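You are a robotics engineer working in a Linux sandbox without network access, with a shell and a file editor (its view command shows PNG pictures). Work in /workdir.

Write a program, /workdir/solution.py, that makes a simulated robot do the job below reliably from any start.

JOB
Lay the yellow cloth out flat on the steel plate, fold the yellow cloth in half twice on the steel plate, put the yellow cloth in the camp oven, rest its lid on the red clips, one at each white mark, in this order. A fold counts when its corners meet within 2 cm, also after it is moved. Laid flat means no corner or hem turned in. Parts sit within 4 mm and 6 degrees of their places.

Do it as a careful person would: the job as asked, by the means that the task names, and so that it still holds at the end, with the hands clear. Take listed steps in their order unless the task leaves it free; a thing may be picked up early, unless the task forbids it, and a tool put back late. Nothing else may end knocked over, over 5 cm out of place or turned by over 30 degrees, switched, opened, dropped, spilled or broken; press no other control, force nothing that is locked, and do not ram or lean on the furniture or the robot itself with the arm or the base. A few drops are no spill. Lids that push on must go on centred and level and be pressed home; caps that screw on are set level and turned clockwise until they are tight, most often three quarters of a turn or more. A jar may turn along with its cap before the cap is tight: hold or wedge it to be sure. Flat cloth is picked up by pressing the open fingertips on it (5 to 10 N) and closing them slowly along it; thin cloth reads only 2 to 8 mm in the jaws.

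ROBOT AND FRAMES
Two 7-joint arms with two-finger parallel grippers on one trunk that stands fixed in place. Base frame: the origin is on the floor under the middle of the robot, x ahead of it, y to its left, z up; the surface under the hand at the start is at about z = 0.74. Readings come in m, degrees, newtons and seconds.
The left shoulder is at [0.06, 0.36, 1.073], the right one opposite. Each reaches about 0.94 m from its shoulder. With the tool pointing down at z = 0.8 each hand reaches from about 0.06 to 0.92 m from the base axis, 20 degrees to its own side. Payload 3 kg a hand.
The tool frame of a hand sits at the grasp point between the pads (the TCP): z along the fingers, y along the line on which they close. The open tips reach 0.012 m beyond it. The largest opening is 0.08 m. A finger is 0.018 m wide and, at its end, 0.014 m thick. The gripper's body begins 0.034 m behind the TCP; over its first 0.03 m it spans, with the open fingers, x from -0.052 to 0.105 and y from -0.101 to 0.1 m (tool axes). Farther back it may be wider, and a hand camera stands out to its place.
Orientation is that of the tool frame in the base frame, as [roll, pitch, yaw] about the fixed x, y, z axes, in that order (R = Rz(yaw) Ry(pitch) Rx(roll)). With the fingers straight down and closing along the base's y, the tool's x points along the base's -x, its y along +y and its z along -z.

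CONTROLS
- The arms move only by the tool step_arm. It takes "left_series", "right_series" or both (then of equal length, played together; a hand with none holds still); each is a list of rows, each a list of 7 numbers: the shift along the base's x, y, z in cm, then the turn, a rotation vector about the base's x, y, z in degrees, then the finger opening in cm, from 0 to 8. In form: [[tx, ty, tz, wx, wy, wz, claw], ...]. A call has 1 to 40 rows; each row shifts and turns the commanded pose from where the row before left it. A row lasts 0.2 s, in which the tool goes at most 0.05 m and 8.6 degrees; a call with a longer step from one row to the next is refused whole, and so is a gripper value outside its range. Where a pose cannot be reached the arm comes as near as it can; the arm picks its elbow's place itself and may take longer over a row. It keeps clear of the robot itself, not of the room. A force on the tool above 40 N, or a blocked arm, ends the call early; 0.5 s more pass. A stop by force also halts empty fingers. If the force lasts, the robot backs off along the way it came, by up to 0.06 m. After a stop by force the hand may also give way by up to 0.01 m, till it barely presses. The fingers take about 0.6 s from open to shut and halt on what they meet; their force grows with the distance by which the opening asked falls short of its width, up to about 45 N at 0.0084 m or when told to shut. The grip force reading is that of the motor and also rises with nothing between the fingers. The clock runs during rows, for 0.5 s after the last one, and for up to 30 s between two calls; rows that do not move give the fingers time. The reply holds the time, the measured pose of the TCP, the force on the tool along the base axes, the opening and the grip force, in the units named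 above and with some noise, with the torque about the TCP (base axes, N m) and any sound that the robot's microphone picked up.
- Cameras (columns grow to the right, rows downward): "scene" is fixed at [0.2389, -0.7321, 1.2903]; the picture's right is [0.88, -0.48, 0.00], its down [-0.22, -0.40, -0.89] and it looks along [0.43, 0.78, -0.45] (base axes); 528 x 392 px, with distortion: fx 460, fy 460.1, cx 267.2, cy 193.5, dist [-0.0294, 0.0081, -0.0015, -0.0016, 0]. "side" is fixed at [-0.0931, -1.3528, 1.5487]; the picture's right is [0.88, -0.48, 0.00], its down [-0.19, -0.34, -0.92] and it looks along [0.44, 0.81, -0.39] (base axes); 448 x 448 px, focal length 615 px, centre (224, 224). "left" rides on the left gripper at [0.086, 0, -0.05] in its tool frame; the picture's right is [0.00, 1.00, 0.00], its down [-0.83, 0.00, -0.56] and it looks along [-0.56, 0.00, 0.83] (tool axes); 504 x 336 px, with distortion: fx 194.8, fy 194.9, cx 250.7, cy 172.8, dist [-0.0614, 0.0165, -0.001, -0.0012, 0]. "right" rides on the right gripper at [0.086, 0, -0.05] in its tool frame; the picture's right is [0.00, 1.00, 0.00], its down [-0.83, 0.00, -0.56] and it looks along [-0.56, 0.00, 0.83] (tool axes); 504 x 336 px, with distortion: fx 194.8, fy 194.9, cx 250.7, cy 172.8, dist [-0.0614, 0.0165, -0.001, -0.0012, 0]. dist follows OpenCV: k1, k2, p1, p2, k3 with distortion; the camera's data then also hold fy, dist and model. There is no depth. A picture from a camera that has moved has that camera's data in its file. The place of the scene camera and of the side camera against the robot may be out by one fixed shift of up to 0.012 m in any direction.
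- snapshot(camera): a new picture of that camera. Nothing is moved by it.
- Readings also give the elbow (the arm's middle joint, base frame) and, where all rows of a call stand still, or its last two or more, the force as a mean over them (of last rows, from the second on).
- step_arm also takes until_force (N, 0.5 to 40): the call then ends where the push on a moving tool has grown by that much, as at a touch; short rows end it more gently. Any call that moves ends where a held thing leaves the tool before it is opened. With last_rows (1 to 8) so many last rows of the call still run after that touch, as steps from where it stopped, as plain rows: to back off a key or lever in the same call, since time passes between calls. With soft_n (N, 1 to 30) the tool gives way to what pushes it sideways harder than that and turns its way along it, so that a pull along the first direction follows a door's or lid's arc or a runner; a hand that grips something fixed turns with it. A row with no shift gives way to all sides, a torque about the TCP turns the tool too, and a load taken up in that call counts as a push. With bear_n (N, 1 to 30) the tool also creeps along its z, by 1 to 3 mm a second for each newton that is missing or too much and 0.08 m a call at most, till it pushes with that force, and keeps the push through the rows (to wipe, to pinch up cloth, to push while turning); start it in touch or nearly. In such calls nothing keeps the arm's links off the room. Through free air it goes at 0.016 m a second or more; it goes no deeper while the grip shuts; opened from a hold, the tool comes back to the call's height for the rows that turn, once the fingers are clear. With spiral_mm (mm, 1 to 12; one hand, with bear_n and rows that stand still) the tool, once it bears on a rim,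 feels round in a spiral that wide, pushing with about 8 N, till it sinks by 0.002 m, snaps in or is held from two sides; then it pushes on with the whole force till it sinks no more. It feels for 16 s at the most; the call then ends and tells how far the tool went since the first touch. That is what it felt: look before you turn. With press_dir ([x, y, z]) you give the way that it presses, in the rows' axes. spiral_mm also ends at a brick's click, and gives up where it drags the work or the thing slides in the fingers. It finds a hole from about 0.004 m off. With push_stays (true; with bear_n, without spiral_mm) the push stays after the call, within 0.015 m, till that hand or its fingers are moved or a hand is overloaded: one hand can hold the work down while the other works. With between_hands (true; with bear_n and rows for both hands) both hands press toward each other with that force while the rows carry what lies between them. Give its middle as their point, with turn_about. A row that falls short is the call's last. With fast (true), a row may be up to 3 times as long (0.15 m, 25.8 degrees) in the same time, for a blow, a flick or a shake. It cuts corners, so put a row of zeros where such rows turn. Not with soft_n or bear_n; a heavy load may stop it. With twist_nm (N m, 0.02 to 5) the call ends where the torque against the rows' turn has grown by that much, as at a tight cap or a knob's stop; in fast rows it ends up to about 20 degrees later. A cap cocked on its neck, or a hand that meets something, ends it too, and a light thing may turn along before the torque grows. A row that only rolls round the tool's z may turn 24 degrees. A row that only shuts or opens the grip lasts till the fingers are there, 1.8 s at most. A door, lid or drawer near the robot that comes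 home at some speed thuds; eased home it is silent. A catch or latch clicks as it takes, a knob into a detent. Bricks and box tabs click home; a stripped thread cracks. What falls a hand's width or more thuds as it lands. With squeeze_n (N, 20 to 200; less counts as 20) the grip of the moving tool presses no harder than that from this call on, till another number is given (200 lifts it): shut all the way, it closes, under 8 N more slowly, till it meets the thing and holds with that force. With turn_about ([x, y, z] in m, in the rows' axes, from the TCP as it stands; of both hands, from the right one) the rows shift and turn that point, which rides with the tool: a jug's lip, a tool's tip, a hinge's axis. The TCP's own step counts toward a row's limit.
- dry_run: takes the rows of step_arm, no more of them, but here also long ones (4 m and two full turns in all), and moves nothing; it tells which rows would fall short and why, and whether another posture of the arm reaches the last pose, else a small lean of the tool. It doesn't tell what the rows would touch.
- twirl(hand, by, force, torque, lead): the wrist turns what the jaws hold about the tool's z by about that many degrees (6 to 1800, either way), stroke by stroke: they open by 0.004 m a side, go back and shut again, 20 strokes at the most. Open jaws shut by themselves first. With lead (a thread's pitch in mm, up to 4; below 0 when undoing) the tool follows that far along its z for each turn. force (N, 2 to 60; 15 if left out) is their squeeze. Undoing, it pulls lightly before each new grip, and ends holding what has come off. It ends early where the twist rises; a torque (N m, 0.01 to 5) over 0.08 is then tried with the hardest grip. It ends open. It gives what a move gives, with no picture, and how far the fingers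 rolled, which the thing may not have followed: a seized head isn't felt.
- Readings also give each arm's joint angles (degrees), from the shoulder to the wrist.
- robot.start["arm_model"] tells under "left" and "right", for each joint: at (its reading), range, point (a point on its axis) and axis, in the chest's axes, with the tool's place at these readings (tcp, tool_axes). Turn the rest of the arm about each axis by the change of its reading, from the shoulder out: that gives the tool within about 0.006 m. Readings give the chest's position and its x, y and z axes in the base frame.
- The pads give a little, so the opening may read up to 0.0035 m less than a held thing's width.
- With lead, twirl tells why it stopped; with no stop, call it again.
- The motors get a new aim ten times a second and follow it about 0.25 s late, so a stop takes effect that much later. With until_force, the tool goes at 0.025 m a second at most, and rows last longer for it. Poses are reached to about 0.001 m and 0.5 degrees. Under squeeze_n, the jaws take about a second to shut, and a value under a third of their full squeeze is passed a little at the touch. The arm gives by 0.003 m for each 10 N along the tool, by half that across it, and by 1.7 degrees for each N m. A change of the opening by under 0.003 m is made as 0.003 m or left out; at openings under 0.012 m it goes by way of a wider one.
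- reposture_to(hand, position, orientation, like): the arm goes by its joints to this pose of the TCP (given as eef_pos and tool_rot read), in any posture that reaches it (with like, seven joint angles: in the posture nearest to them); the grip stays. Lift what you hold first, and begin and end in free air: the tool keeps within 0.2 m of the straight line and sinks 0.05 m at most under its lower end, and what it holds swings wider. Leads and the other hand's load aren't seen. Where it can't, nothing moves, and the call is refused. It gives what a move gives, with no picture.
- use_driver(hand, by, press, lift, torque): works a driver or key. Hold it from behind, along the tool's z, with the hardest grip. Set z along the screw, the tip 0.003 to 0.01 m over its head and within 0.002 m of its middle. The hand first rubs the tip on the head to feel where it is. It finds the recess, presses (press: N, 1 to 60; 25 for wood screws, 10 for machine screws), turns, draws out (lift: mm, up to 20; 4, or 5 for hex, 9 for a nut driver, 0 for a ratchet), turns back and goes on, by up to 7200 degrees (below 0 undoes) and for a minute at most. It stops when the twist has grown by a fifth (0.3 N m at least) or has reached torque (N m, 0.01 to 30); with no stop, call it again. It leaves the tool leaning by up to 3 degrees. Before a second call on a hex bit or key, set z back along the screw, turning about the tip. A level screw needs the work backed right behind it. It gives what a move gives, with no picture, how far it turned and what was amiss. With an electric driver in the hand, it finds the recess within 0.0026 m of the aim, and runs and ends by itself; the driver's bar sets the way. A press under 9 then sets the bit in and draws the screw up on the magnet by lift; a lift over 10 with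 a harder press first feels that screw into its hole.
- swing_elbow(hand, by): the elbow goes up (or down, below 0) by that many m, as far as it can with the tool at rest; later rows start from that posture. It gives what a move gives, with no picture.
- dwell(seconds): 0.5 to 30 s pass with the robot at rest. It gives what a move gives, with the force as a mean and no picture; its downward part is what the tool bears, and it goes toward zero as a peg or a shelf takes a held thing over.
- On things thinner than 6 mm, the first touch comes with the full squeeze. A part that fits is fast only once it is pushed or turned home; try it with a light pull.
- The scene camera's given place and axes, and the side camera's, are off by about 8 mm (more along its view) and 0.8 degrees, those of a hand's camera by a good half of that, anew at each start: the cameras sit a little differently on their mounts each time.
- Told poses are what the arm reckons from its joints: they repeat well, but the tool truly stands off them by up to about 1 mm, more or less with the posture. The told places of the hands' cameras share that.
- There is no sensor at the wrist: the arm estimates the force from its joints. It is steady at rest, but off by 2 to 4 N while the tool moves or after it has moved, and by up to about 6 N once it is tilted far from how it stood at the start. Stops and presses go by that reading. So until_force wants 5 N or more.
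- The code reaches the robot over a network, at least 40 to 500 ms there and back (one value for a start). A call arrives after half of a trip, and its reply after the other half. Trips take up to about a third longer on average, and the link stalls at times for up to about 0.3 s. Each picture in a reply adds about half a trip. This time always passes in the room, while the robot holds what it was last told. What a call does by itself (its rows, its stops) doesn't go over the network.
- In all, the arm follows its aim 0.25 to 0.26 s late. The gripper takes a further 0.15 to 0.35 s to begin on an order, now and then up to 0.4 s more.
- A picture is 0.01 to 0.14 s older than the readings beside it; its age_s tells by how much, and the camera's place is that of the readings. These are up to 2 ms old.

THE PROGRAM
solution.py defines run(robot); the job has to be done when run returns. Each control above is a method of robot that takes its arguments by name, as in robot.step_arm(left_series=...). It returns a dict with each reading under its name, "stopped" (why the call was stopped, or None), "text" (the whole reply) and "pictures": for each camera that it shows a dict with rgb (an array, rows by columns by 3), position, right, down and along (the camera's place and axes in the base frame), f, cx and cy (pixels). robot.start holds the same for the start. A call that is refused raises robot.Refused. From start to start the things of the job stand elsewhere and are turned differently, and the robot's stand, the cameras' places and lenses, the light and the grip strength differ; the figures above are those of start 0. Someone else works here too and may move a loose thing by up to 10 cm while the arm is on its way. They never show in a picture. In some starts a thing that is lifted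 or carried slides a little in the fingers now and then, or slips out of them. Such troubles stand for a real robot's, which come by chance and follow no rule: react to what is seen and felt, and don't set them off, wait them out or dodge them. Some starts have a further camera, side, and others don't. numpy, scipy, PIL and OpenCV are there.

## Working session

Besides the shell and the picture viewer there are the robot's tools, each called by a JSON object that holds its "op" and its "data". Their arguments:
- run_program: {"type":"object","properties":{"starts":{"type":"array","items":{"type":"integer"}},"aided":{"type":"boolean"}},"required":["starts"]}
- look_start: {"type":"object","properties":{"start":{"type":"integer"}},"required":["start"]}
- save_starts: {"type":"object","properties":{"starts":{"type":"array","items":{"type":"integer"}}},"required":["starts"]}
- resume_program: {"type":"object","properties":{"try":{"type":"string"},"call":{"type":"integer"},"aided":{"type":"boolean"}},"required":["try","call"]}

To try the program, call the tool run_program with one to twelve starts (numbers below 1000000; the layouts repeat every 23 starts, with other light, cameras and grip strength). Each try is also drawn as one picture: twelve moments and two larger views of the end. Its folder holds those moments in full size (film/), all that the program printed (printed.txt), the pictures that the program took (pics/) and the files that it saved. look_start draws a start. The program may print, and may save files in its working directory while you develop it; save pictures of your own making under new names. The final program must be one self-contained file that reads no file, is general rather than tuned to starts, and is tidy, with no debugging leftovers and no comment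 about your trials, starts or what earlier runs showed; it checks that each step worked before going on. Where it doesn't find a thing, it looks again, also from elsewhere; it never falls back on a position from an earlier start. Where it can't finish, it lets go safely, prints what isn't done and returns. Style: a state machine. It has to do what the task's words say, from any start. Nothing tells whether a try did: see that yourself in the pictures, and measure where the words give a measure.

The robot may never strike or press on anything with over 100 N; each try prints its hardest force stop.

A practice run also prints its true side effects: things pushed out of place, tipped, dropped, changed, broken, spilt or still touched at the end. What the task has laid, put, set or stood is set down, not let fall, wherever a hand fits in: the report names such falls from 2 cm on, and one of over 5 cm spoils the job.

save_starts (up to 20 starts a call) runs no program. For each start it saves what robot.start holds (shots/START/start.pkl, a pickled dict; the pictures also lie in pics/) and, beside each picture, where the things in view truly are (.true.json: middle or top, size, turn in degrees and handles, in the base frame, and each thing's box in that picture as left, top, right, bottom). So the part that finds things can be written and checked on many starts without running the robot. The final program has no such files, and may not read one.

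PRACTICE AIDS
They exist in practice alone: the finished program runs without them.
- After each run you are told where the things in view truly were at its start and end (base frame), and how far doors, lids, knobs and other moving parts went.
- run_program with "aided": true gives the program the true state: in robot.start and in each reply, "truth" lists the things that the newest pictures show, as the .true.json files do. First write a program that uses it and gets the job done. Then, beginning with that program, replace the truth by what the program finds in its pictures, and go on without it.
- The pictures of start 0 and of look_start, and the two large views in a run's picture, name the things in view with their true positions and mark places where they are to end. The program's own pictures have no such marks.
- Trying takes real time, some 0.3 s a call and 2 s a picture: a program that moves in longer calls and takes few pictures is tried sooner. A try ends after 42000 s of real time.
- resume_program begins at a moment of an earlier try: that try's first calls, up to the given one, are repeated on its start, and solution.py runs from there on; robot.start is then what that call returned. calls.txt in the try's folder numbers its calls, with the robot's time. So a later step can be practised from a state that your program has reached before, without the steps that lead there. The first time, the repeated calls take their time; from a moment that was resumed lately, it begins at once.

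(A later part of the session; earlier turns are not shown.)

```bash
cd /workdir/dev; cat src/70_laundry.py
```

```text
# ---------------------------------------------------------------- handling the cloth

NARROW = 0.15                   # closer together than this, both hands turn their cameras outward


class Laundry:
    """What the hands do to the cloth. Places are given in the plate's axes u and v."""

    def __init__(self, arms, plate):
        self.arms, self.plate = arms, plate
        self.obstacles = []     # centre and radius of what the right hand has to keep clear of
        self.outward = False    # whether the right hand's camera points away from the left hand

    def spot(self, u, v, height):
        return at(self.plate.point(u, v), self.plate.z + height)

    def aside(self, hand):
        return Pose(self.spot(-0.2, 0.03 + 0.27 * SIDE[hand], 0.25))

    def pair(self, middle, spacing, yaw=0.0, pitch=0.0, roll=0.0, opening=None):
        """Both hands side by side across the heading yaw, their fingers closing along it; roll lowers the left one."""
        swing = tipped(yaw, pitch) @ tipped(yaw - 90, roll)
        across = swing @ at(unit(yaw + 90), 0) * spacing / 2
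        if self.outward:
            lean = np.interp(spacing, (CLOSEST, 0.105, NARROW), (20, 13, 10))
            right = tool(yaw + 90, np.interp(spacing, (0.13, NARROW), (20, 10)))
        else:
            lean = np.interp(spacing, (NARROW, 0.18), (15, 10))
            right = tool(yaw - 90, -lean)
        return {'left': Pose(middle + across, swing @ tool(yaw - 90, lean), opening),
                'right': Pose(middle - across, swing @ right, opening)}

    def see(self, around=None):
        """Look down on the cloth, by default on the plate."""
        around = self.plate.point(-0.02, 0.04) if around is None else around
        arm = around - [0.125, 0] - SHOULDER['left']
        place = SHOULDER['left'] + arm * np.clip(length(arm), 0.5, 0.78) / length(arm)
        self.arms.rise(HANDS, self.plate.z + 0.1)
        self.arms.move({'right': self.aside('right'), 'left': Pose(at(self.arms.tcp('left'), self.plate.z + 0.14))})
        self.arms.travel({'left': Pose(at(place, self.plate.z + 0.275), tool(-179, -34), 8)})
        self.arms.move({'left': Pose()}, {'left': Pose()})
        return Cloth(self.arms.look('left'), around, 0.28, self.plate)

    def approach(self, hand, pose):
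        """Bring one hand to just over a pose, with the other one out of its way."""
        other = HANDS[hand == 'left']
        self.arms.move({other: self.aside(other)})
        self.arms.travel({hand: Pose(at(pose.place, self.plate.z + 0.14), pose.axes, pose.opening)})
        self.arms.arrive({hand: Pose(at(pose.place, self.plate.z + 0.045), pose.axes)})

    def approach_pair(self, middle, spacing, yaw, opening):
        """Bring both hands to just over a pair of points; sharp angles are taken only low down, where the arms clear each other."""
        def way(height, spacing, yaw):
            return self.pair(at(middle, self.plate.z + height), spacing, yaw, opening=opening)

        mild = max(yaw, -45)
        start = way(0.22, spacing, mild)
        for hand, pose in start.items():
            pose.place = self.spot(-0.12, 0.02 + 0.17 * SIDE[hand], 0.22)
        self.arms.travel(start)
        self.arms.move(way(0.15, spacing + 0.04, mild), way(0.13, spacing, mild), way(0.11, spacing, yaw))
        self.arms.arrive(way(0.045, spacing, yaw))

    def press(self, hands, force):
        arms = self.arms
        high = {hand: Pose(at(arms.tcp(hand), self.plate.z + 0.018)) for hand in hands if arms.tcp(hand)[2] > self.plate.z + 0.02}
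        if high:
            arms.move(high, step=0.02)
        arms.work(hands, [arms.opening[hands[0]]] * 4, bear_n=force)

    def pinch(self, hands, drift=None):
        """Press open fingers on the cloth and close them; with drift, the finger on that side stays where it is."""
        arms, shift = self.arms, (0, 0, 0) if drift is None else at(drift * 0.0025, 0)
        self.press(hands, 7)
        for _ in range(4):
            widest = 100 * max(arms.width(hand) for hand in hands)
            with suppress(Slipped):
                arms.work(hands, [*np.arange(widest - 0.5, 0.2, -0.5), 0], shift, bear_n=7)
                break
        arms.shut(hands, bear_n=7)
        self.check_hold(hands)

    def check_hold(self, hands):
        if not all(self.arms.holds(hand) for hand in hands):
            raise Slipped('the cloth is not in the fingers')

    def let_go(self, hands, shift):
        self.arms.work(hands, [1, 2, 3, 4, 5, 5], shift)

    def put_down(self):
        """Lower onto the plate whatever hangs from the hands, and open them."""
        arms, plate = self.arms, self.plate
        hands = [hand for hand in HANDS if arms.holds(hand)]
        if hands:
            middle = np.mean([arms.tcp(hand) for hand in hands], 0)
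            if middle[2] > plate.z + 0.04 or plate.local(middle)[0] < plate.brink + 0.02:
                v = 0.04 if 'left' in hands else -0.03
                path = (at(middle, max(middle[2], plate.z + 0.24)), self.spot(-0.15, v, 0.26), self.spot(-0.075, v, 0.06))
                with suppress(Trouble):
                    for hand in set(HANDS) - set(hands):
                        arms.move({hand: Pose(arms.tcp(hand) + 0.04 * UP, opening=4)}, {hand: self.aside(hand)})
                for point in path:
                    shift = point - np.mean([arms.tcp(hand) for hand in hands], 0)
                    with suppress(Trouble):
                        arms.move({hand: Pose(arms.tcp(hand) + shift) for hand in hands}, step=0.03)
        with suppress(Trouble):
            self.let_go(HANDS, (0, 0, 0.003))

    def slide(self, grip, goal, turn):
        """Press the left hand's open fingers on the cloth at grip, carry that point to goal and turn it."""
        self.approach('left', Pose(grip, tool(-15 - turn / 2), 8))
        self.press(('left',), 6)
        self.arms.move({'left': Pose(at(goal, self.arms.tcp('left')[2]), tool(-15 + turn / 2))}, step=0.008, turn=4, bear_n=6)

    def corner_heights(self, box):
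        """How high each corner stands, from how its outline shifts between two views to either side of this one."""
        arms, middle, aside, tips = self.arms, self.arms.tcp('left'), 0.13, []
        for side in (1, -1):
            arms.move({'left': Pose(middle + at(side * aside * unit(self.plate.yaw + 90), 0))}, {'left': Pose()}, {'left': Pose()})
            view = arms.look('left')
            outline = Cloth(view, box.centre, 0.2, self.plate).outline
            tips.append([((outline - box.centre) @ box.diagonal(k)).max() for k in range(4)])
        return np.subtract(*tips) * (-1, -1, 1, 1) * (view.place[2] - self.plate.z) / (np.sqrt(2) * aside)

    def iron(self, corner, outward):
        """Brush a raised corner outward with the shut left fingers, just clear of the cloth, and press it down."""
        arms, arm = self.arms, corner - SHOULDER['left']
        yaw = heading(arm) + (90 if heading(arm) > -12 and length(arm) > 0.72 else -90)
        axes = tipped(heading(arm), np.interp(length(arm), (0.77, 0.85), (0, 18))) @ tool(yaw)

        def tips(inside):
            return corner - inside * outward - TIP * axes[:2, 2]

        self.approach('left', Pose(tips(0.06), axes, 0))
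        self.press(('left',), 4)
        clear = arms.tcp('left')[2] + 0.004
        arms.move({'left': Pose(at(arms.tcp('left'), clear))}, {'left': Pose(at(tips(0.014), clear))}, step=0.008)
        arms.work(('left',), [0] * 5, bear_n=8)

    def hang_by_one(self, place, inward):
        """Pick the cloth up at one point and draw it onto the plate over the table's edge."""
        arms, edge, lane = self.arms, self.plate.brink, 0.065
        arm = place - SHOULDER['left']
        if length(arm) < PLUMB_REACH:
            yaw = -63 + wrap(heading(inward) + 90 + 63, 180)
            side = np.sign(unit(yaw - 90) @ inward)
            self.approach('left', Pose(place, tool(yaw), 4))
            self.pinch(('left',), inward)
        else:
            side = 1
            self.approach('left', Pose(place, tool(heading(arm), 30), 4))
            self.pinch(('left',))
        axes, v = tool(self.plate.yaw - 90 * side), self.plate.local(place)[1]
        arms.move({'left': Pose(at(arms.tcp('left'), self.plate.z + 0.16))},
                  {'left': Pose(self.spot(edge + 0.05, 0.85 * v, 0.34))},
                  {'left': Pose(self.spot(edge - 0.08, (v + lane) / 2, 0.34), axes)},
                  {'left': Pose(self.spot(edge - 0.08, lane, 0.26))}, step=0.04)
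        self.check_hold(('left',))
        arms.move(*[{'left': Pose(self.spot(edge + u, lane, height))} for u, height in ((-0.05, 0.16), (0.05, 0.1), (0.23, 0.05))],
                  {'left': Pose(self.spot(edge + 0.31, lane, 0.035), tipped(self.plate.yaw, 15) @ axes)}, step=0.035)
        self.let_go(('left',), (0, 0, 0.003))

    def turns_outward(self, grips):
        return grips.spacing < NARROW or wrap(grips.yaw - self.plate.yaw) < -8

    def can_take(self, grips, spare=0.0):
        """Whether both hands get at these grips on the plate, with so much to spare."""
        yaw, outward = wrap(grips.yaw - self.plate.yaw), self.turns_outward(grips)
        left, right = grips.points
        bulk = [right + (0.12 if outward else 0.04) * unit(grips.yaw - 90), right + 0.09 * unit(grips.yaw)]
        room = all(length(point - centre) > radius + spare for point in bulk for centre, radius in self.obstacles)
        reach = all(length(point - SHOULDER[hand]) < PLUMB_REACH - 0.01 - spare for hand, point in zip(HANDS, grips.points))
        on_plate = all(u > 0.018 + spare - self.plate.half[0] and abs(v) < self.plate.half[1] - 0.018 - spare
                       for u, v in self.plate.local([left, right]))
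        return room and reach and on_plate and -65 + 400 * spare < yaw < (5 if outward else 25) - 400 * spare

    def way_to_take(self, cloth, grips):
        """The least shift and turn of the cloth about its middle after which the grips can be taken; None if there is none."""
        def cost(move):
            return np.hypot(*move[:2]) + 0.0012 * abs(move[2])

        steps = np.arange(-0.12, 0.121, 0.015)
        for u, v, turn in sorted(product(steps, steps, range(-60, 61, 6)), key=cost):
            shift = self.plate.point(u, v) - self.plate.centre
            if self.can_take(grips.moved(cloth.centre, shift, turn), 0.014):
                return shift, turn
        return None

    def take_hem(self, grips):
        """Pinch a hem with both hands, lift it and pull it taut; returns the hands' spacing."""
        arms = self.arms
        self.outward = self.turns_outward(grips)
        self.approach_pair(grips.middle, grips.spacing, grips.yaw, 4)
        self.pinch(HANDS, unit(grips.yaw))
        middle = (arms.tcp('left') + arms.tcp('right')) / 2
        spacing = grips.spacing + 0.002
        high = self.spot(-0.14, 0.04, 0.22)
        arms.move(self.pair(at(middle, self.plate.z + 0.08), spacing, grips.yaw), self.pair(high, spacing, self.plate.yaw), step=0.03)
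        widest = CLOTH - np.maximum(grips.margins, 0.035).sum()
        if widest > spacing + 0.005:
            arms.move(self.pair(high, widest, self.plate.yaw), step=0.002, until_force=5)
            spacing = length(arms.tcp('left') - arms.tcp('right')) - 0.003
        self.check_hold(HANDS)
        return spacing

    def lane(self, overhang, spacing):
        """The v along which to carry a hem, so that the cloth lands on the plate and the right hand has room."""
        return max(0.02 - overhang, spacing / 2 - (0.005 if self.outward else 0.09))

    def draw_over_edge(self, spacing, overhang):
        """Hang the cloth beyond the table's edge and draw it onto the plate; its far hem comes to lie nearest."""
        def way(u, height, pitch=0, roll=0, yaw=0):
            return self.pair(self.spot(self.plate.brink + u, v, height), spacing, self.plate.yaw + yaw, pitch, roll)

        v, roll = self.lane(overhang, spacing), np.clip(200 * overhang, -15, 15)
        self.arms.move(way(0.05, 0.28, 0, roll), way(-0.05, 0.29, 0, roll), way(-0.06, 0.18, 0, roll), step=0.04)
        self.check_hold(HANDS)
        self.arms.move(way(0.01, 0.13, 0, roll), way(0.14, 0.08, 5, roll / 2), way(0.21, 0.05, 15, 0, -4),
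                       way(0.25, 0.034, 25, 0, -8), step=0.03)
        self.let_go(HANDS, (0, 0, 0.002))

    def lay_out(self, spacing, overhang):
        """Lift the cloth by its hem over the far side of the plate and lay it down toward the robot."""
        def way(u, height, pitch=0):
            return self.pair(self.spot(u, v, height), spacing, self.plate.yaw, pitch)

        arms, v = self.arms, self.lane(overhang, spacing)
        arms.move(way(-0.04, 0.25, 15), way(0.04, 0.275, 35), way(0.085, 0.27, 45), step=0.04)
        arms.move(way(0.1, 0.26, 50), step=0.007)
        arms.work(HANDS, [0] * 3)
        self.check_hold(HANDS)
        arms.move(way(0.095, 0.245, 50), way(0.035, 0.21, 35), step=0.02)
        arms.move(way(-0.045, 0.13, 15), way(-0.115, 0.06), way(-0.142, 0.04), way(-0.145, 0.019), step=0.03)
        arms.work(HANDS, [0] * 2, bear_n=3)
        arms.work(HANDS, np.arange(0.7, 4.8, 0.5), at(-0.0027 * unit(self.plate.yaw), 0), bear_n=3)

    def fold_square(self, box):
        """Halve the flat cloth; the crease comes to lie on the far side."""
        self.outward = False
        self.approach_pair(box.centre, 0.2, box.yaw, 3.5)
        self.pinch(HANDS)
        self.lay_halves(box.centre, box.yaw, 0.2, 0.017, self.plate.point(-0.113, 0.04), self.plate.yaw)

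    def fold_strip(self, box):
        """Halve the folded cloth, holding the middle of its crease in the left hand and of its two hems in the right one.

        On a cloth at rest a pinch gathers the top layer alone. So the left hand draws the cloth along
        while the right one closes: sliding on the plate, the lower layer follows the upper one.
        """
        arms, spacing, ahead = self.arms, 0.105, unit(box.yaw)
        middle = box.centre + (box.size[0] / 2 - 0.007 - spacing / 2) * ahead + VAR['bias'] * unit(box.yaw + 90)
        self.outward = True
        self.approach_pair(middle, spacing, box.yaw - 90, VAR['op'])
        self.press(HANDS, VAR['F'])
        self.pinch(('left',))
        arms.move({'left': Pose(arms.tcp('left') + at(0.002 * ahead, 0.004))}, step=0.004)
        openings = [*np.arange(VAR['op'], 0.2, -0.4), 0, 0]
        row = [*(2.8 / len(openings) * ahead), 0, 0, 0, 0]
        with suppress(Slipped):
            arms.play({'left': [row + [0]] * len(openings), 'right': [row + [opening] for opening in openings]})
        arms.shut(('right',))
        self.check_hold(HANDS)
        VAR['w'] = '%.1f/%.1f' % tuple(1000 * arms.width(hand) for hand in HANDS)
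        self.lay_halves(middle, box.yaw - 90, spacing, 0.02, self.plate.point(-0.105, 0.055), self.plate.yaw - 3)

    def lay_halves(self, middle, across, spacing, loop, goal, yaw):
        """Lift the cloth, held loop below the line that halves it, so that its halves hang side by side.

        Then draw them onto the plate over the table's edge, toward the heading yaw, till they lie round goal.
        """
        def way(ahead, height, pitch=0):
            return self.pair(at(goal + ahead * unit(yaw), self.plate.z + height), spacing, yaw, pitch)

        arms = self.arms
        arms.move(self.pair(at(middle, self.plate.z + 0.11), spacing, across),
                  self.pair(at(middle, self.plate.z + 0.145), spacing, max(across, -65)), step=0.02)
        edge = (self.plate.brink - self.plate.local(goal)[0]) / np.cos(np.radians(yaw - self.plate.yaw))
        arms.move(way(0, 0.17), way(edge - 0.055, 0.165), way(edge - 0.055, 0.06), step=0.025)
        self.check_hold(HANDS)
        crease = CLOTH / 4 - loop
        arms.move(way(edge + 0.03, 0.05), way(crease - 0.022, 0.04, 5), way(crease, 0.026, 5), step=0.02)
        arms.work(HANDS, [1, 2, 3, 3])
        arms.move(way(CLOTH / 4 + 0.027, 0.028, 15), step=0.012)

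    def push_back(self, crease, v, goal):
        """Push the folded cloth toward the robot by its crease, from the u crease to the u goal."""
        arms = self.arms
        self.approach('left', Pose(self.plate.point(crease + 0.025, v), tool(self.plate.yaw), 7))
        self.press(('left',), 3)
        arms.move({'left': Pose(at(self.plate.point(goal + 0.007, v), arms.tcp('left')[2]))}, step=0.008, bear_n=3)
        back = at(self.plate.point(goal + 0.02, v), arms.tcp('left')[2])
        arms.move({'left': Pose(back)}, {'left': Pose(back + 0.05 * UP)})

    def take_overhang(self, v):
        """Take all layers by their faces where they stand out over the table's edge, and lift the cloth."""
        def tips(u, height, tilt, opening=None):
            axes = tipped(self.plate.yaw, tilt) @ tool(self.plate.yaw + 90)
            return {'right': Pose(self.spot(self.plate.brink + u, v, height) - TIP * axes[:, 2], axes, opening)}

        arms = self.arms
        arms.move({'left': self.aside('left')})
        arms.travel(tips(0.02, 0.15, 0, 7))
        arms.move(tips(-0.02, 0.07, 50), tips(-0.035, 0.003, 50), step=0.03)
        arms.arrive(tips(0.012, 0.001, 50), step=0.012)
        with suppress(Slipped):
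            arms.move(tips(-0.003, 0.005, 50, 0), step=0.002)
        arms.shut(('right',))
        VAR['w'] = '%.1f' % (1000 * arms.width('right'))
        if arms.width('right') < 0.002:
            raise Slipped('not all layers of the cloth are in the fingers')
        arms.move(tips(0.02, 0.065, 38), tips(0.06, 0.13, 15), tips(0.09, 0.18, 0), step=0.015, turn=5)
        self.check_hold(('right',))

    def lay_in(self, oven):
        """Draw the hanging cloth over the rim and onto the oven's floor."""
        arms, across = self.arms, heading(oven.centre - SHOULDER['right']) - 78

        def way(ahead, height):
            return {'right': Pose(at(oven.centre + ahead * unit(across), self.plate.z + RIM_TOP + height), tool(across + 90))}

        arms.move(way(-0.19, 0.1), way(-0.18, 0.075), step=0.015, turn=5)
        self.check_hold(('right',))
        arms.move(way(-0.11, 0.05), way(-0.03, 0.003), way(0.01, -0.02), way(0.055, -0.026), step=0.012)
        arms.work(('right',), [1, 2, 3, 4, 4])
        arms.rise(('right',), self.plate.z + RIM_TOP + 0.1)


VAR = dict(op=4.0, F=6, bias=0.0)
```

```bash
cd /workdir/dev; cat src/80_job.py; cat exp26.py; cat tail0.py
```

```text
# ---------------------------------------------------------------- the job

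# Poses (x, y, z, yaw, lean) from which each hand looks over the table, with its camera turned to several sides
SURVEY = {'left': [(0.66, 0.40, 1.00, 0, -10), (0.70, 0.12, 0.96, 0, -20), (0.72, 0.10, 0.92, -90, 0), (0.74, 0.24, 0.97, -179, -20)],
          'right': [(0.66, -0.22, 1.00, 0, -10), (0.68, 0.03, 0.96, 0, -10), (0.70, 0.05, 0.92, 90, 0), (0.66, -0.02, 0.97, 179, -25)]}
# Places (u, v) beside the plate over which a hand searches its own half of the table
VANTAGES = ((0.08, 0.35), (-0.05, 0.47), (0.12, 0.15), (-0.08, 0.2), (0.0, 0.0))
HANDY = 0.755                   # the oven's distance from the right shoulder at which all of its rim is in easy reach
FLAT_HOME = (-0.012, 0.03)      # the flat cloth's place on the plate
IRON_HOME = (-0.052, 0.055)     # and where the left hand reaches all of its corners
STEPS = ('lay the cloth out flat', 'fold it once', 'fold it again', 'put it in the oven', 'set the clips', 'rest the lid on them')
# How often a state may be entered, if not the usual number of times
USUAL_LIMIT = 10
LIMITS = dict(survey=3, find_things=6, inspect=90, spread=50, smooth=30, hang=15, check_corners=20, iron=15,
              offer=20, check_clips=30, take_clip=12, set_clip=14)


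class Job:
    """The state machine. Each state is a method that does one thing and returns the next state."""

    def __init__(self, robot):
        self.arms = Arms(robot)
        self.plate = self.laundry = self.fitter = self.views = None
        self.done = 0               # how many of the STEPS
        self.visits = Counter()
        self.cloth = self.box = self.cloth_place = self.stack_v = None
        self.last_lay = None        # how the cloth came to lie: 'drawn', 'out', 'smoothed' or 'folded'
        self.misses = self.slides = 0
        self.raised, self.ironed = [], Counter()
        self.oven = self.oven_start = self.rail = self.lid_place = None
        self.grip = self.mark = None

    def run(self):
        state = self.survey
        while state and self.visits[state.__name__] < LIMITS.get(state.__name__, USUAL_LIMIT):
            self.visits[state.__name__] += 1
            try:
                TAG[0] = state.__name__
                state = state()
            except Trouble as trouble:
                LOGFAIL(state)
                print(f'{state.__name__}: {trouble}')
                state = self.recovery(state)
        self.finish()

    def recovery(self, state):
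        """The state from which to go on after trouble in this one."""
        if self.laundry is None:
            return self.survey
        if state == self.find_things:
            return state
        if self.done < 4:
            self.laundry.put_down()
            return self.offer if state == self.stow and self.visits['stow'] % 3 else self.inspect
        if self.done < 5:
            return self.check_clips
        return self.rescue_lid

    def finish(self):
        if self.laundry:
            with suppress(Trouble):
                if self.done < 4:
                    self.laundry.put_down()
                self.arms.rise(HANDS, self.plate.z + 0.19)
                self.arms.move({hand: self.laundry.aside(hand) for hand in HANDS})
        print('Not done: ' + ', '.join(STEPS[self.done:]) if self.done < len(STEPS) else 'The job is done.')

    # ---- finding things

    def tour(self):
        """Views of the table from both hands."""
        arms, views = self.arms, {hand: [] for hand in HANDS}
        arms.rise(HANDS, SURFACE_Z + 0.15)
        park = {hand: Pose(np.array([0.55, 0.05 + 0.3 * SIDE[hand], 1.0]), tool(0), 8) for hand in HANDS}
        (arms.travel if self.plate else arms.move)(park)
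        for hand in HANDS[::-1]:
            for x, y, z, yaw, lean in SURVEY[hand]:
                arms.move({hand: Pose((x, y, z), tool(yaw, lean))}, {hand: Pose()})
                views[hand].append(arms.look(hand))
            arms.move({hand: park[hand]})
        return views

    def search(self, see, hands, last):
        """What see(hand, place) finds at its last known place, or else from one vantage after another."""
        tries = [] if last is None else [(min(hands, key=lambda hand: length(last - SHOULDER[hand])), last)]
        for hand, place in tries + [(hand, self.plate.point(u, v * SIDE[hand])) for hand in hands for u, v in VANTAGES]:
            other = HANDS[hand == 'left']
            if length(self.arms.tcp(other) - self.laundry.aside(other).place) > 0.03:
                self.arms.rise((other,), self.plate.z + 0.19)
                self.arms.move({other: self.laundry.aside(other)})
            with suppress(Trouble):
                return see(hand, place)
        raise Trouble('it is not to be found')

    def see_oven(self, back=0.055):
        last = self.oven
        self.oven, view = self.search(lambda _, place: self.fitter.see_oven(place, last and last.yaw, back), ('right',), last and last.centre)
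        return view

    def spot_cloth(self, views):
        sights = []
        for view in views['left'] + views['right']:
            with suppress(Trouble):
                sights.append(Cloth(view, self.plate.point(0.08, 0), 0.62, self.plate))
        if not sights:
            raise Trouble('the cloth is not on the table')
        self.cloth_place = max(sights, key=lambda cloth: (cloth.whole, cloth.area)).centre

    def spot_rail(self, views):
        """Where the clips stand on their rail."""
        z = self.plate.z + RAIL_TOP + CLIP_BACK
        clips = max((find_clips(view, self.plate.centre, 0.6, z) for view in views['right']), key=len)
        clips = [clip for clip in clips if not self.oven or length(clip.place - self.oven.centre) > RIM + 0.03]
        if not clips:
            raise Trouble('no clip is in sight')
        self.rail = np.median([clip.place for clip in clips], 0)
        return clips

    def survey(self):
        views = self.tour()
        self.arms.mounts, plate = calibrate(views, find_plate(views['left'] + views['right']))
        plate.brink = find_brink(views['left'] + views['right'], plate)
        self.plate, self.views = plate, views
        self.laundry, self.fitter = Laundry(self.arms, plate), Fitter(self.arms, plate)
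        return self.find_things

    def find_things(self):
        views, self.views = self.views or self.tour(), None
        self.spot_cloth(views)
        self.see_oven()
        self.laundry.obstacles = [(self.oven.centre, RIM + 0.025)] + [(clip.place, 0.035) for clip in self.spot_rail(views)]
        return self.inspect

    # ---- the cloth

    def inspect(self):
        """Look at the cloth and choose what it needs next."""
        plate, laundry = self.plate, self.laundry
        try:
            self.cloth = laundry.see(self.cloth_place)
            if not self.cloth.whole:
                self.cloth = laundry.see(self.cloth.centre)
        except Unseen:
            return self.find_things
        self.box = box = self.cloth.box()
        on_plate = np.abs(plate.local(self.cloth.centre)).max() < plate.half.min() - 0.02
        self.cloth_place = None if on_plate else self.cloth.centre
        LOGBOX(self)
        if self.done >= 2 and box.fits(CLOTH / 2 + 0.003, CLOTH / 2 + 0.003, 0.013, 0.013):
            self.done = 3
            return self.draw_oven if self.oven_start is None else self.offer
        if self.done in (1, 2) and box.size[0] < box.size[1] and box.fits(CLOTH, CLOTH / 2, 0.017, (0.016, 0.01, 0.01, 0.016)):
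            self.done = 2
            return self.fold_again
        self.done, share = 0, self.cloth.area / CLOTH ** 2
        if not on_plate:
            return self.hang
        if box.fits(CLOTH, CLOTH, 0.0125, 0.025):
            home = length(box.centre - plate.point(*FLAT_HOME)) < 0.02 and abs(wrap(box.yaw - plate.yaw, 90)) < 5
            return self.check_corners if home else self.smooth
        if self.last_lay == 'out' and share > 0.85:
            return self.smooth
        return self.unfold if self.last_lay and share < 0.57 else self.spread

    def hang(self):
        """Draw the cloth out by one point."""
        def fit(grip):
            u = self.plate.local(grip[0])[0]
            return length(grip[0] - SHOULDER['left']) < PLUMB_REACH and u > self.plate.brink + 0.03

        grips = sorted(self.cloth.single_grips(), key=fit, reverse=True)
        self.last_lay, self.slides, self.misses = None, 0, self.misses + 1
        self.laundry.hang_by_one(*grips[(self.misses - 1) % len(grips)])
        self.misses, self.cloth_place = 0, None
        return self.inspect

    def unfold(self):
        """Lift the top layer by its middle, so that a doubled cloth falls open."""
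        self.last_lay = None
        OUT.append('unfold')
        self.laundry.hang_by_one(self.cloth.centre, unit(self.plate.yaw))
        return self.inspect

    def spread(self):
        """Take the best hem that faces the robot with both hands and spread the cloth from it."""
        laundry, cloth = self.laundry, self.cloth

        def facing(grips):
            return abs(wrap(grips.yaw - self.plate.yaw + 20))

        options = [grips for grips in cloth.hem_grips() if facing(grips) < 95]
        grips = max(options, key=lambda g: g.worth + 0.03 * laundry.can_take(g) - 0.0002 * facing(g), default=None)
        if grips is None:
            return self.hang
        if not laundry.can_take(grips):
            way = laundry.way_to_take(cloth, grips)
            if way is None or self.slides >= 2:
                return self.hang
            self.slides += 1
            OUT.append('s%.0f/%.0f' % (1000 * length(way[0]), way[1]))
            laundry.slide(cloth.centre, cloth.centre + way[0], way[1])
            return self.inspect
        last, self.last_lay, self.slides, self.ironed = self.last_lay, None, 0, Counter()
        spacing = laundry.take_hem(grips)
        if last != 'smoothed' and spacing > (0.125 if last == 'drawn' else 0.155):
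            laundry.lay_out(spacing, grips.overhang(spacing))
            self.last_lay = 'out'
        else:
            laundry.draw_over_edge(spacing, grips.overhang(spacing))
            self.last_lay = 'drawn'
        OUT.append(self.last_lay + '%.0f' % (1000 * spacing))
        return self.inspect

    def smooth(self):
        """Slide the cloth to its place on the plate; going away from the robot, this also turns out what is tucked under."""
        plate, box = self.plate, self.box
        u = max(FLAT_HOME[0], plate.local(box.centre)[0] + 0.045) if self.last_lay == 'out' else FLAT_HOME[0]
        goal, turn = plate.point(u, FLAT_HOME[1]), wrap(plate.yaw - box.yaw, 90)
        lead = 0.025 * unit(heading(goal - box.centre))
        self.last_lay = 'smoothed'
        OUT.append('sm')
        self.laundry.slide(box.centre + lead, goal + spin(UP, turn)[:2, :2] @ lead, turn)
        return self.inspect

    def check_corners(self):
        """The cloth is flat if no corner stands up or is turned in."""
        heights, gaps = self.laundry.corner_heights(self.box), self.box.corner_gaps
        LOGEARS(self, heights, gaps)
        self.raised = [k for k in range(4) if (heights[k] > 0.009 or gaps[k] > 0.007) and not self.ironed[k]
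                       or heights[k] > 0.014 and self.ironed[k] < 2]
        if self.raised:
            return self.iron
        if heights.max() > 0.016 or gaps.max() > 0.0095:
            self.last_lay = 'smoothed'
            return self.spread
        self.done = 1
        return self.fold_once

    def iron(self):
        box = self.box
        if any(length(box.corner(k) - SHOULDER['left']) > 0.86 for k in self.raised):
            goal = self.plate.point(*IRON_HOME)
            self.laundry.slide(box.centre, goal, 0)
            box.centre = goal
        for k in self.raised:
            self.ironed[k] += 1
            self.laundry.iron(box.corner(k), box.diagonal(k))
        return self.inspect

    def fold_once(self):
        self.last_lay = 'folded'
        self.laundry.fold_square(self.box)
        return self.inspect

    def fold_again(self):
        self.laundry.fold_strip(self.box)
        return self.inspect

    def offer(self):
        """Push the folded cloth back till its open end stands out over the table's edge."""
        plate, depth = self.plate, self.box.size[0]
        overhang = 0.028 + 0.006 * (self.visits['stow'] % 3)
        cloth = self.cloth or self.laundry.see()
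        self.cloth = None
        outline = plate.local(cloth.outline)
        self.stack_v = (outline[:, 1].min() + outline[:, 1].max()) / 2
        crease = np.percentile(outline[:, 0], 88) - BLUR
        if crease < plate.brink - overhang + depth + 0.006:
            return self.stow
        self.laundry.push_back(crease, self.stack_v, plate.brink - overhang + depth)
        return self.offer

    def stow(self):
        self.laundry.take_overhang(self.stack_v - 0.01)
        self.laundry.lay_in(self.oven)
        return self.check_stowed

    def check_stowed(self):
        view = self.see_oven(back=0)
        self.cloth = Cloth(view, self.oven.centre, 0.16, self.plate, self.plate.z + OVEN_FLOOR + 0.003)
        self.box = self.cloth.box()
        LOGBOX(self)
        self.done = 4
        return self.check_clips

    # ---- the oven and the clips

    def draw_oven(self):
        """Draw the oven a little toward the right arm, if the far marks are not in easy reach."""
        self.see_oven()
        oven, arm = self.oven, self.oven.centre - SHOULDER['right']
        turn = np.clip(wrap(heading(arm) + 34 - oven.yaw, 72), -20, 0)
        shift = np.clip(max(length(arm) - HANDY, 0.1 * np.radians(-turn)), 0, max(0.04, length(arm) - HANDY - 0.02))
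        self.oven_start = oven
        if shift > 0.008:
            self.fitter.draw_oven(oven, -shift * unit(heading(arm)), turn)
            self.oven = Oven(oven.centre - shift * unit(heading(arm)), oven.yaw + turn)
            self.see_oven()
        return self.inspect if self.done < 4 else self.check_clips

    def check_clips(self):
        """Look which marks still lack a clip, and choose the farthest."""
        view = self.see_oven()
        oven = self.oven
        seen = find_clips(view, oven.centre, RIM + 0.03, self.plate.z + RIM_TOP + CLIP_BACK)
        bare = [mark for mark in oven.marks if all(length(clip.place - ring(oven.centre, RIM, mark)) > 0.02 for clip in seen)]
        if not bare:
            self.done = 5
            return self.fetch_lid
        self.mark = max(bare, key=lambda mark: unit(mark)[0])
        if self.arms.holds('right'):
            return self.set_clip
        return self.draw_oven if length(oven.centre - SHOULDER['right']) > HANDY + 0.035 else self.take_clip

    def take_clip(self):
        z = self.plate.z + RAIL_TOP

        def see(hand, place):
            view = self.fitter.look_down(hand, place, z + 0.175, opening=8)
            return self.spot_rail({hand: [view]})

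        clips = self.search(see, ('right',), self.rail)
        clip = min(clips, key=lambda clip: clip.place[1])
        toward = wrap(clip.yaw + 90, 180)
        self.grip = self.fitter.take_clip(clip, z, toward)
        return self.check_clips

    def set_clip(self):
        fitter, seat, toward = self.fitter, self.plate.z + RIM_TOP, self.fitter.facing(self.oven, self.mark)
        place = fitter.see_mark(self.oven, self.mark)
        for _ in range(3):
            fitter.set_clip(place, seat, toward, self.grip)
            clip = fitter.see_clip(Clip(place, self.mark + 90, CLIP), seat + CLIP_BACK, toward)
            OUT[-1] += '/%.1f' % (1000 * length(clip.place - place))
            if length(clip.place - place) < 0.003:
                return self.take_clip if self.visits['set_clip'] < 5 else self.check_clips
            self.grip = fitter.take_clip(clip, seat, toward)
        raise Trouble('the clip does not stay at its mark')

    # ---- the lid

    def handover(self):
        """A free place on the plate that both hands reach."""
        def cost(place):
            crowding = max(0.0, RIM + LID + 0.04 - length(place - self.oven.centre))
            return 10 * crowding + 10 * max(0.0, length(place - SHOULDER['right']) - PLUMB_REACH + 0.01) + length(place - self.plate.centre)

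        return min((self.plate.point(u, v) for u, v in product(np.arange(-0.15, 0, 0.01), np.arange(-0.03, 0.12, 0.01))), key=cost)

    def fetch_lid(self):
        """Bring the lid within reach of the right hand."""
        fitter, z = self.fitter, self.plate.z
        lid = self.search(lambda hand, place: fitter.see_lid(hand, place, z), HANDS, self.lid_place)
        self.lid_place, goal = lid.centre, self.handover()
        if length(lid.centre - SHOULDER['right']) < PLUMB_REACH + 0.005:
            return self.rest_lid
        if length(lid.centre - SHOULDER['left']) > PLUMB_REACH + 0.005:
            self.lid_place = next(p for p in np.linspace(lid.centre, goal, 50) if length(p - SHOULDER['left']) < PLUMB_REACH - 0.008)
            fitter.draw_lid(lid, self.lid_place)
            return self.fetch_lid
        self.move_lid('left', lid, Lid(goal, self.plate.yaw + 90, z))
        return self.rest_lid

    def move_lid(self, hand, lid, goal):
        try:
            self.fitter.take_lid(hand, lid)
            short = self.fitter.carry_lid(hand, goal)
            OUT.append('dz%.0f' % (1000 * short))
            if abs(short) > 0.0045:
                raise Trouble('the lid does not come down on its seat')
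        finally:
            self.lid_place = self.arms.tcp(hand)[:2]
        self.fitter.leave_lid(hand)

    def rest_lid(self):
        self.see_oven(back=0)
        lid = self.fitter.see_lid('right', self.lid_place, self.plate.z)
        if length(lid.centre - SHOULDER['right']) > PLUMB_REACH + 0.005:
            return self.fetch_lid
        self.move_lid('right', lid, Lid(self.oven.centre, self.oven.yaw, self.plate.z + LID_SEAT))
        return self.check_lid

    def check_lid(self):
        seat = Lid(self.oven.centre, self.oven.yaw, self.plate.z + LID_SEAT)
        lid = self.fitter.see_lid('right', seat.centre, seat.z)
        LOGLID(self, lid, seat)
        if length(lid.centre - seat.centre) > 0.003 or abs(wrap(lid.yaw - seat.yaw, 180)) > 4:
            self.move_lid('right', lid, seat)
            return self.check_lid
        self.done = 6
        return None

    def rescue_lid(self):
        """After trouble with the lid: set it down on the plate, wherever it is, and check the clips again."""
        arms, fitter, z = self.arms, self.fitter, self.plate.z
        free = Lid(self.handover(), self.plate.yaw + 90, z)
        for hand in HANDS:
            if arms.holds(hand):
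                fitter.carry_lid(hand, free)
                fitter.leave_lid(hand)
                self.lid_place = free.centre
        arms.work(HANDS, [5, 5])
        arms.rise(HANDS, z + 0.19)
        if self.lid_place is not None and length(self.lid_place - self.oven.centre) < RIM / 2:
            self.move_lid('right', fitter.see_lid('right', self.lid_place, z + LID_SEAT + 0.004), free)
        self.done = 4
        return self.check_clips


def run(robot):
    Job(robot).run()
_print=print
def print(*a): log(*a); OUT.append('') if 0 else None
def run(robot):
    k=variant(robot); job=Job(robot)
    try: job.run()
    except Exception: log(traceback.format_exc()); OUT.append('CRASH')
    log('OUT',*OUT); _print('done',job.done)

# ---- dev
import pickle, os, traceback
LOG=open('log.txt','w')
import builtins
def log(*a): builtins.print(*a,file=LOG,flush=True)
def f3(v): return '('+' '.join('%.0f'%(x*1000) for x in v)+')'
def tcloth(truth):
    c=[t for t in truth or [] if t['name']=='yellow cloth']
    return (''.join(f3(p) for p in c[0]['own_corners'])+' %s %s'%(c[0]['lies_open'],c[0]['top_z'])) if c else ''
N=[0]; TAG=['']
def _look(self,hand):
    o=self.robot.snapshot(camera=hand); N[0]+=1
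    pickle.dump(dict(pictures=o['pictures'],state={k:v for k,v in self.state.items() if k!='pictures'},truth=o.get('truth',[]),mount=self.mounts[hand],tag=TAG[0],plate=vars(PL[0]) if PL else None),open('v%03d.pkl'%N[0],'wb'))
    self.truth=o.get('truth',[])
    log('look',N[0],TAG[0],hand,self.state['t'],tcloth(o.get('truth')))
    v=View(o['pictures'][hand],self.tcp(hand),self.axes(hand),self.width(hand),self.mounts[hand],self.table[hand]); self.table[hand]=v.table; return v
Arms.look=_look
PL=[]
_li=Laundry.__init__
def _linit(self,arms,plate,*a): _li(self,arms,plate,*a); PL[:]=[plate]; log('plate',plate)
Laundry.__init__=_linit
_play=Arms.play
def _p(self,series,**o):
    try: return _play(self,series,**o)
    finally:
        s=self.state; log(' ',s['t'],*[h[0]+f3(s[h+'_eef_pos'])+' q%.0f/%.0f/%.0f y%.0f w%.1f F'%(*np.array(s[h+'_joint angles'])[[2,4,5]],attitude(h,self.axes(h))[2],1000*s[h+'_grip_width'])+f3(np.array(s[h+'_force'])/1000) for h in series],o or '',s['stopped'] or '',*[l for l in s['text'].split('\n') if 'reach' in l or 'sound' in l.lower()])
Arms.play=_p
def variant(robot):
    import re
    m=re.search(r'start(\d+)',os.getcwd()); log(os.getcwd())
    return int(m.group(1)) if m else int(abs(robot.start['right_eef_pos'][0])*1e4+abs(robot.start['left_eef_pos'][1])*1e4)
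def restore(robot,path):
    job=Job(robot); import glob
    for f in sorted(glob.glob('/workdir/runs/%s/v*.pkl'%path)):
        o=pickle.load(open(f,'rb'))
        if o['plate']: job.plate=Plate(**o['plate']); job.arms.mounts[list(o['pictures'])[0]]=o['mount']
    if 'left_eef_pos' not in robot.start: job.arms.state=robot.dwell(seconds=0.5)
    job.laundry=Laundry(job.arms,job.plate); return job
def scene(robot,name):
    cv2.imwrite(name+'.png',robot.snapshot(camera='scene')['pictures']['scene']['rgb'][:,:,::-1])
def handpic(robot,h,name):
    cv2.imwrite(name+'.png',robot.snapshot(camera=h)['pictures'][h]['rgb'][:,:,::-1])
def pop():
    ls=open('/workdir/dev/queue.txt').read().split('\n'); open('/workdir/dev/queue.txt','w').write('\n'.join(ls[1:])); log('VAR',ls[0]); return eval(ls[0])
def true(job,name): return [t for t in job.arms.truth if t['name']==name][0]
def errs(job,n):
    try: T=np.array(true(job,'yellow cloth')['own_corners'])
    except IndexError: return '?'
    D=np.sort(np.linalg.norm(T[:,None]-T[None],axis=2),1)
    return '[%s]'%' '.join('%.0f'%(1000*d) for d in (np.unique(D[:,1]) if n==1 else [D.max()]))

OUT=[]
def LOGRIM(*a): log('rim',*[x if isinstance(x,str) else round(float(x),4) for x in a])
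def LOGCLIP(F,c):
    t=min([t for t in F.arms.truth if t['name']=='rim clip'] or [None],key=lambda t:t and length(t['centre'][:2]-c.place))
    if t: log('clip',np.round(1000*(c.place-t['centre'][:2]),1),'%.1f'%wrap(c.yaw-t['yaw'],180),np.round(1000*c.size,1))
def LOGMARK(F,p,m):
    for o in [t for t in F.arms.truth if t['name']=='camp oven']:
        c=np.array(o['centre'][:2]); m=o['yaw']+72*round((m-o['yaw'])/72); d=p-ring(c,RIM,m); log('mark %.0f r%.1f t%.1f'%(wrap(m),1000*d@unit(m),1000*d@unit(m+90)))
def clipstate(job):
    o=true(job,'camp oven'); out=[]
    for t in job.arms.truth:
        if t['name']=='rim clip' and t['centre'][2]>0.775:
            d=np.array(t['centre'][:2])-o['centre'][:2]; a=wrap(heading(d)-o['yaw'],72)
            out.append([1000*(length(d)-RIM),1000*RIM*np.radians(a),1000*t['centre'][2]-827,wrap(t['yaw']-90-heading(d),180)])
    return '%d clips r%.0f t%.0f z%.0f a%.0f'%(len(out),*np.abs(out).max(0))
def LOGFAIL(state): log(traceback.format_exc()); OUT.append('!'+state.__name__)
def LOGBOX(job):
    b=job.box; log(b); a=job.cloth.area/CLOTH**2
    if job.done>=2 and a<0.35: OUT.append('%s%s%s'%('OV' if TAG[0]=='check_stowed' else 'F2',errs(job,2),VAR.get('w','')))
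    elif job.done>=1 and a<0.6: OUT.append('F1'+errs(job,1))
    else: OUT.append('%.2f'%a)
def LOGLID(job,lid,seat):
    try: t=true(job,'camp oven lid'); o=true(job,'camp oven'); OUT.append('lid'+f3(np.subtract(t['centre'],o['centre']))+'%.0f/%.0f'%(wrap(t['yaw']-o['yaw'],180),t['tilt']))
    except IndexError: OUT.append('lid'+f3(lid.centre-seat.centre))
def LOGEARS(job,h,g):
    try:
        T=np.array(true(job,'yellow cloth')['own_corners']); b=job.box
        T=np.array([T[np.argmin(np.linalg.norm(T[:,:2]-b.corner(k),axis=1))]-at(b.corner(k),0.741) for k in range(4)])
        log('ears',f3(h),'gaps',f3(g),'true z',f3(T[:,2]),'d',f3(np.linalg.norm(T,axis=1))); OUT.append('E'+f3(np.linalg.norm(T,axis=1)))
    except IndexError: OUT.append('E?')
```

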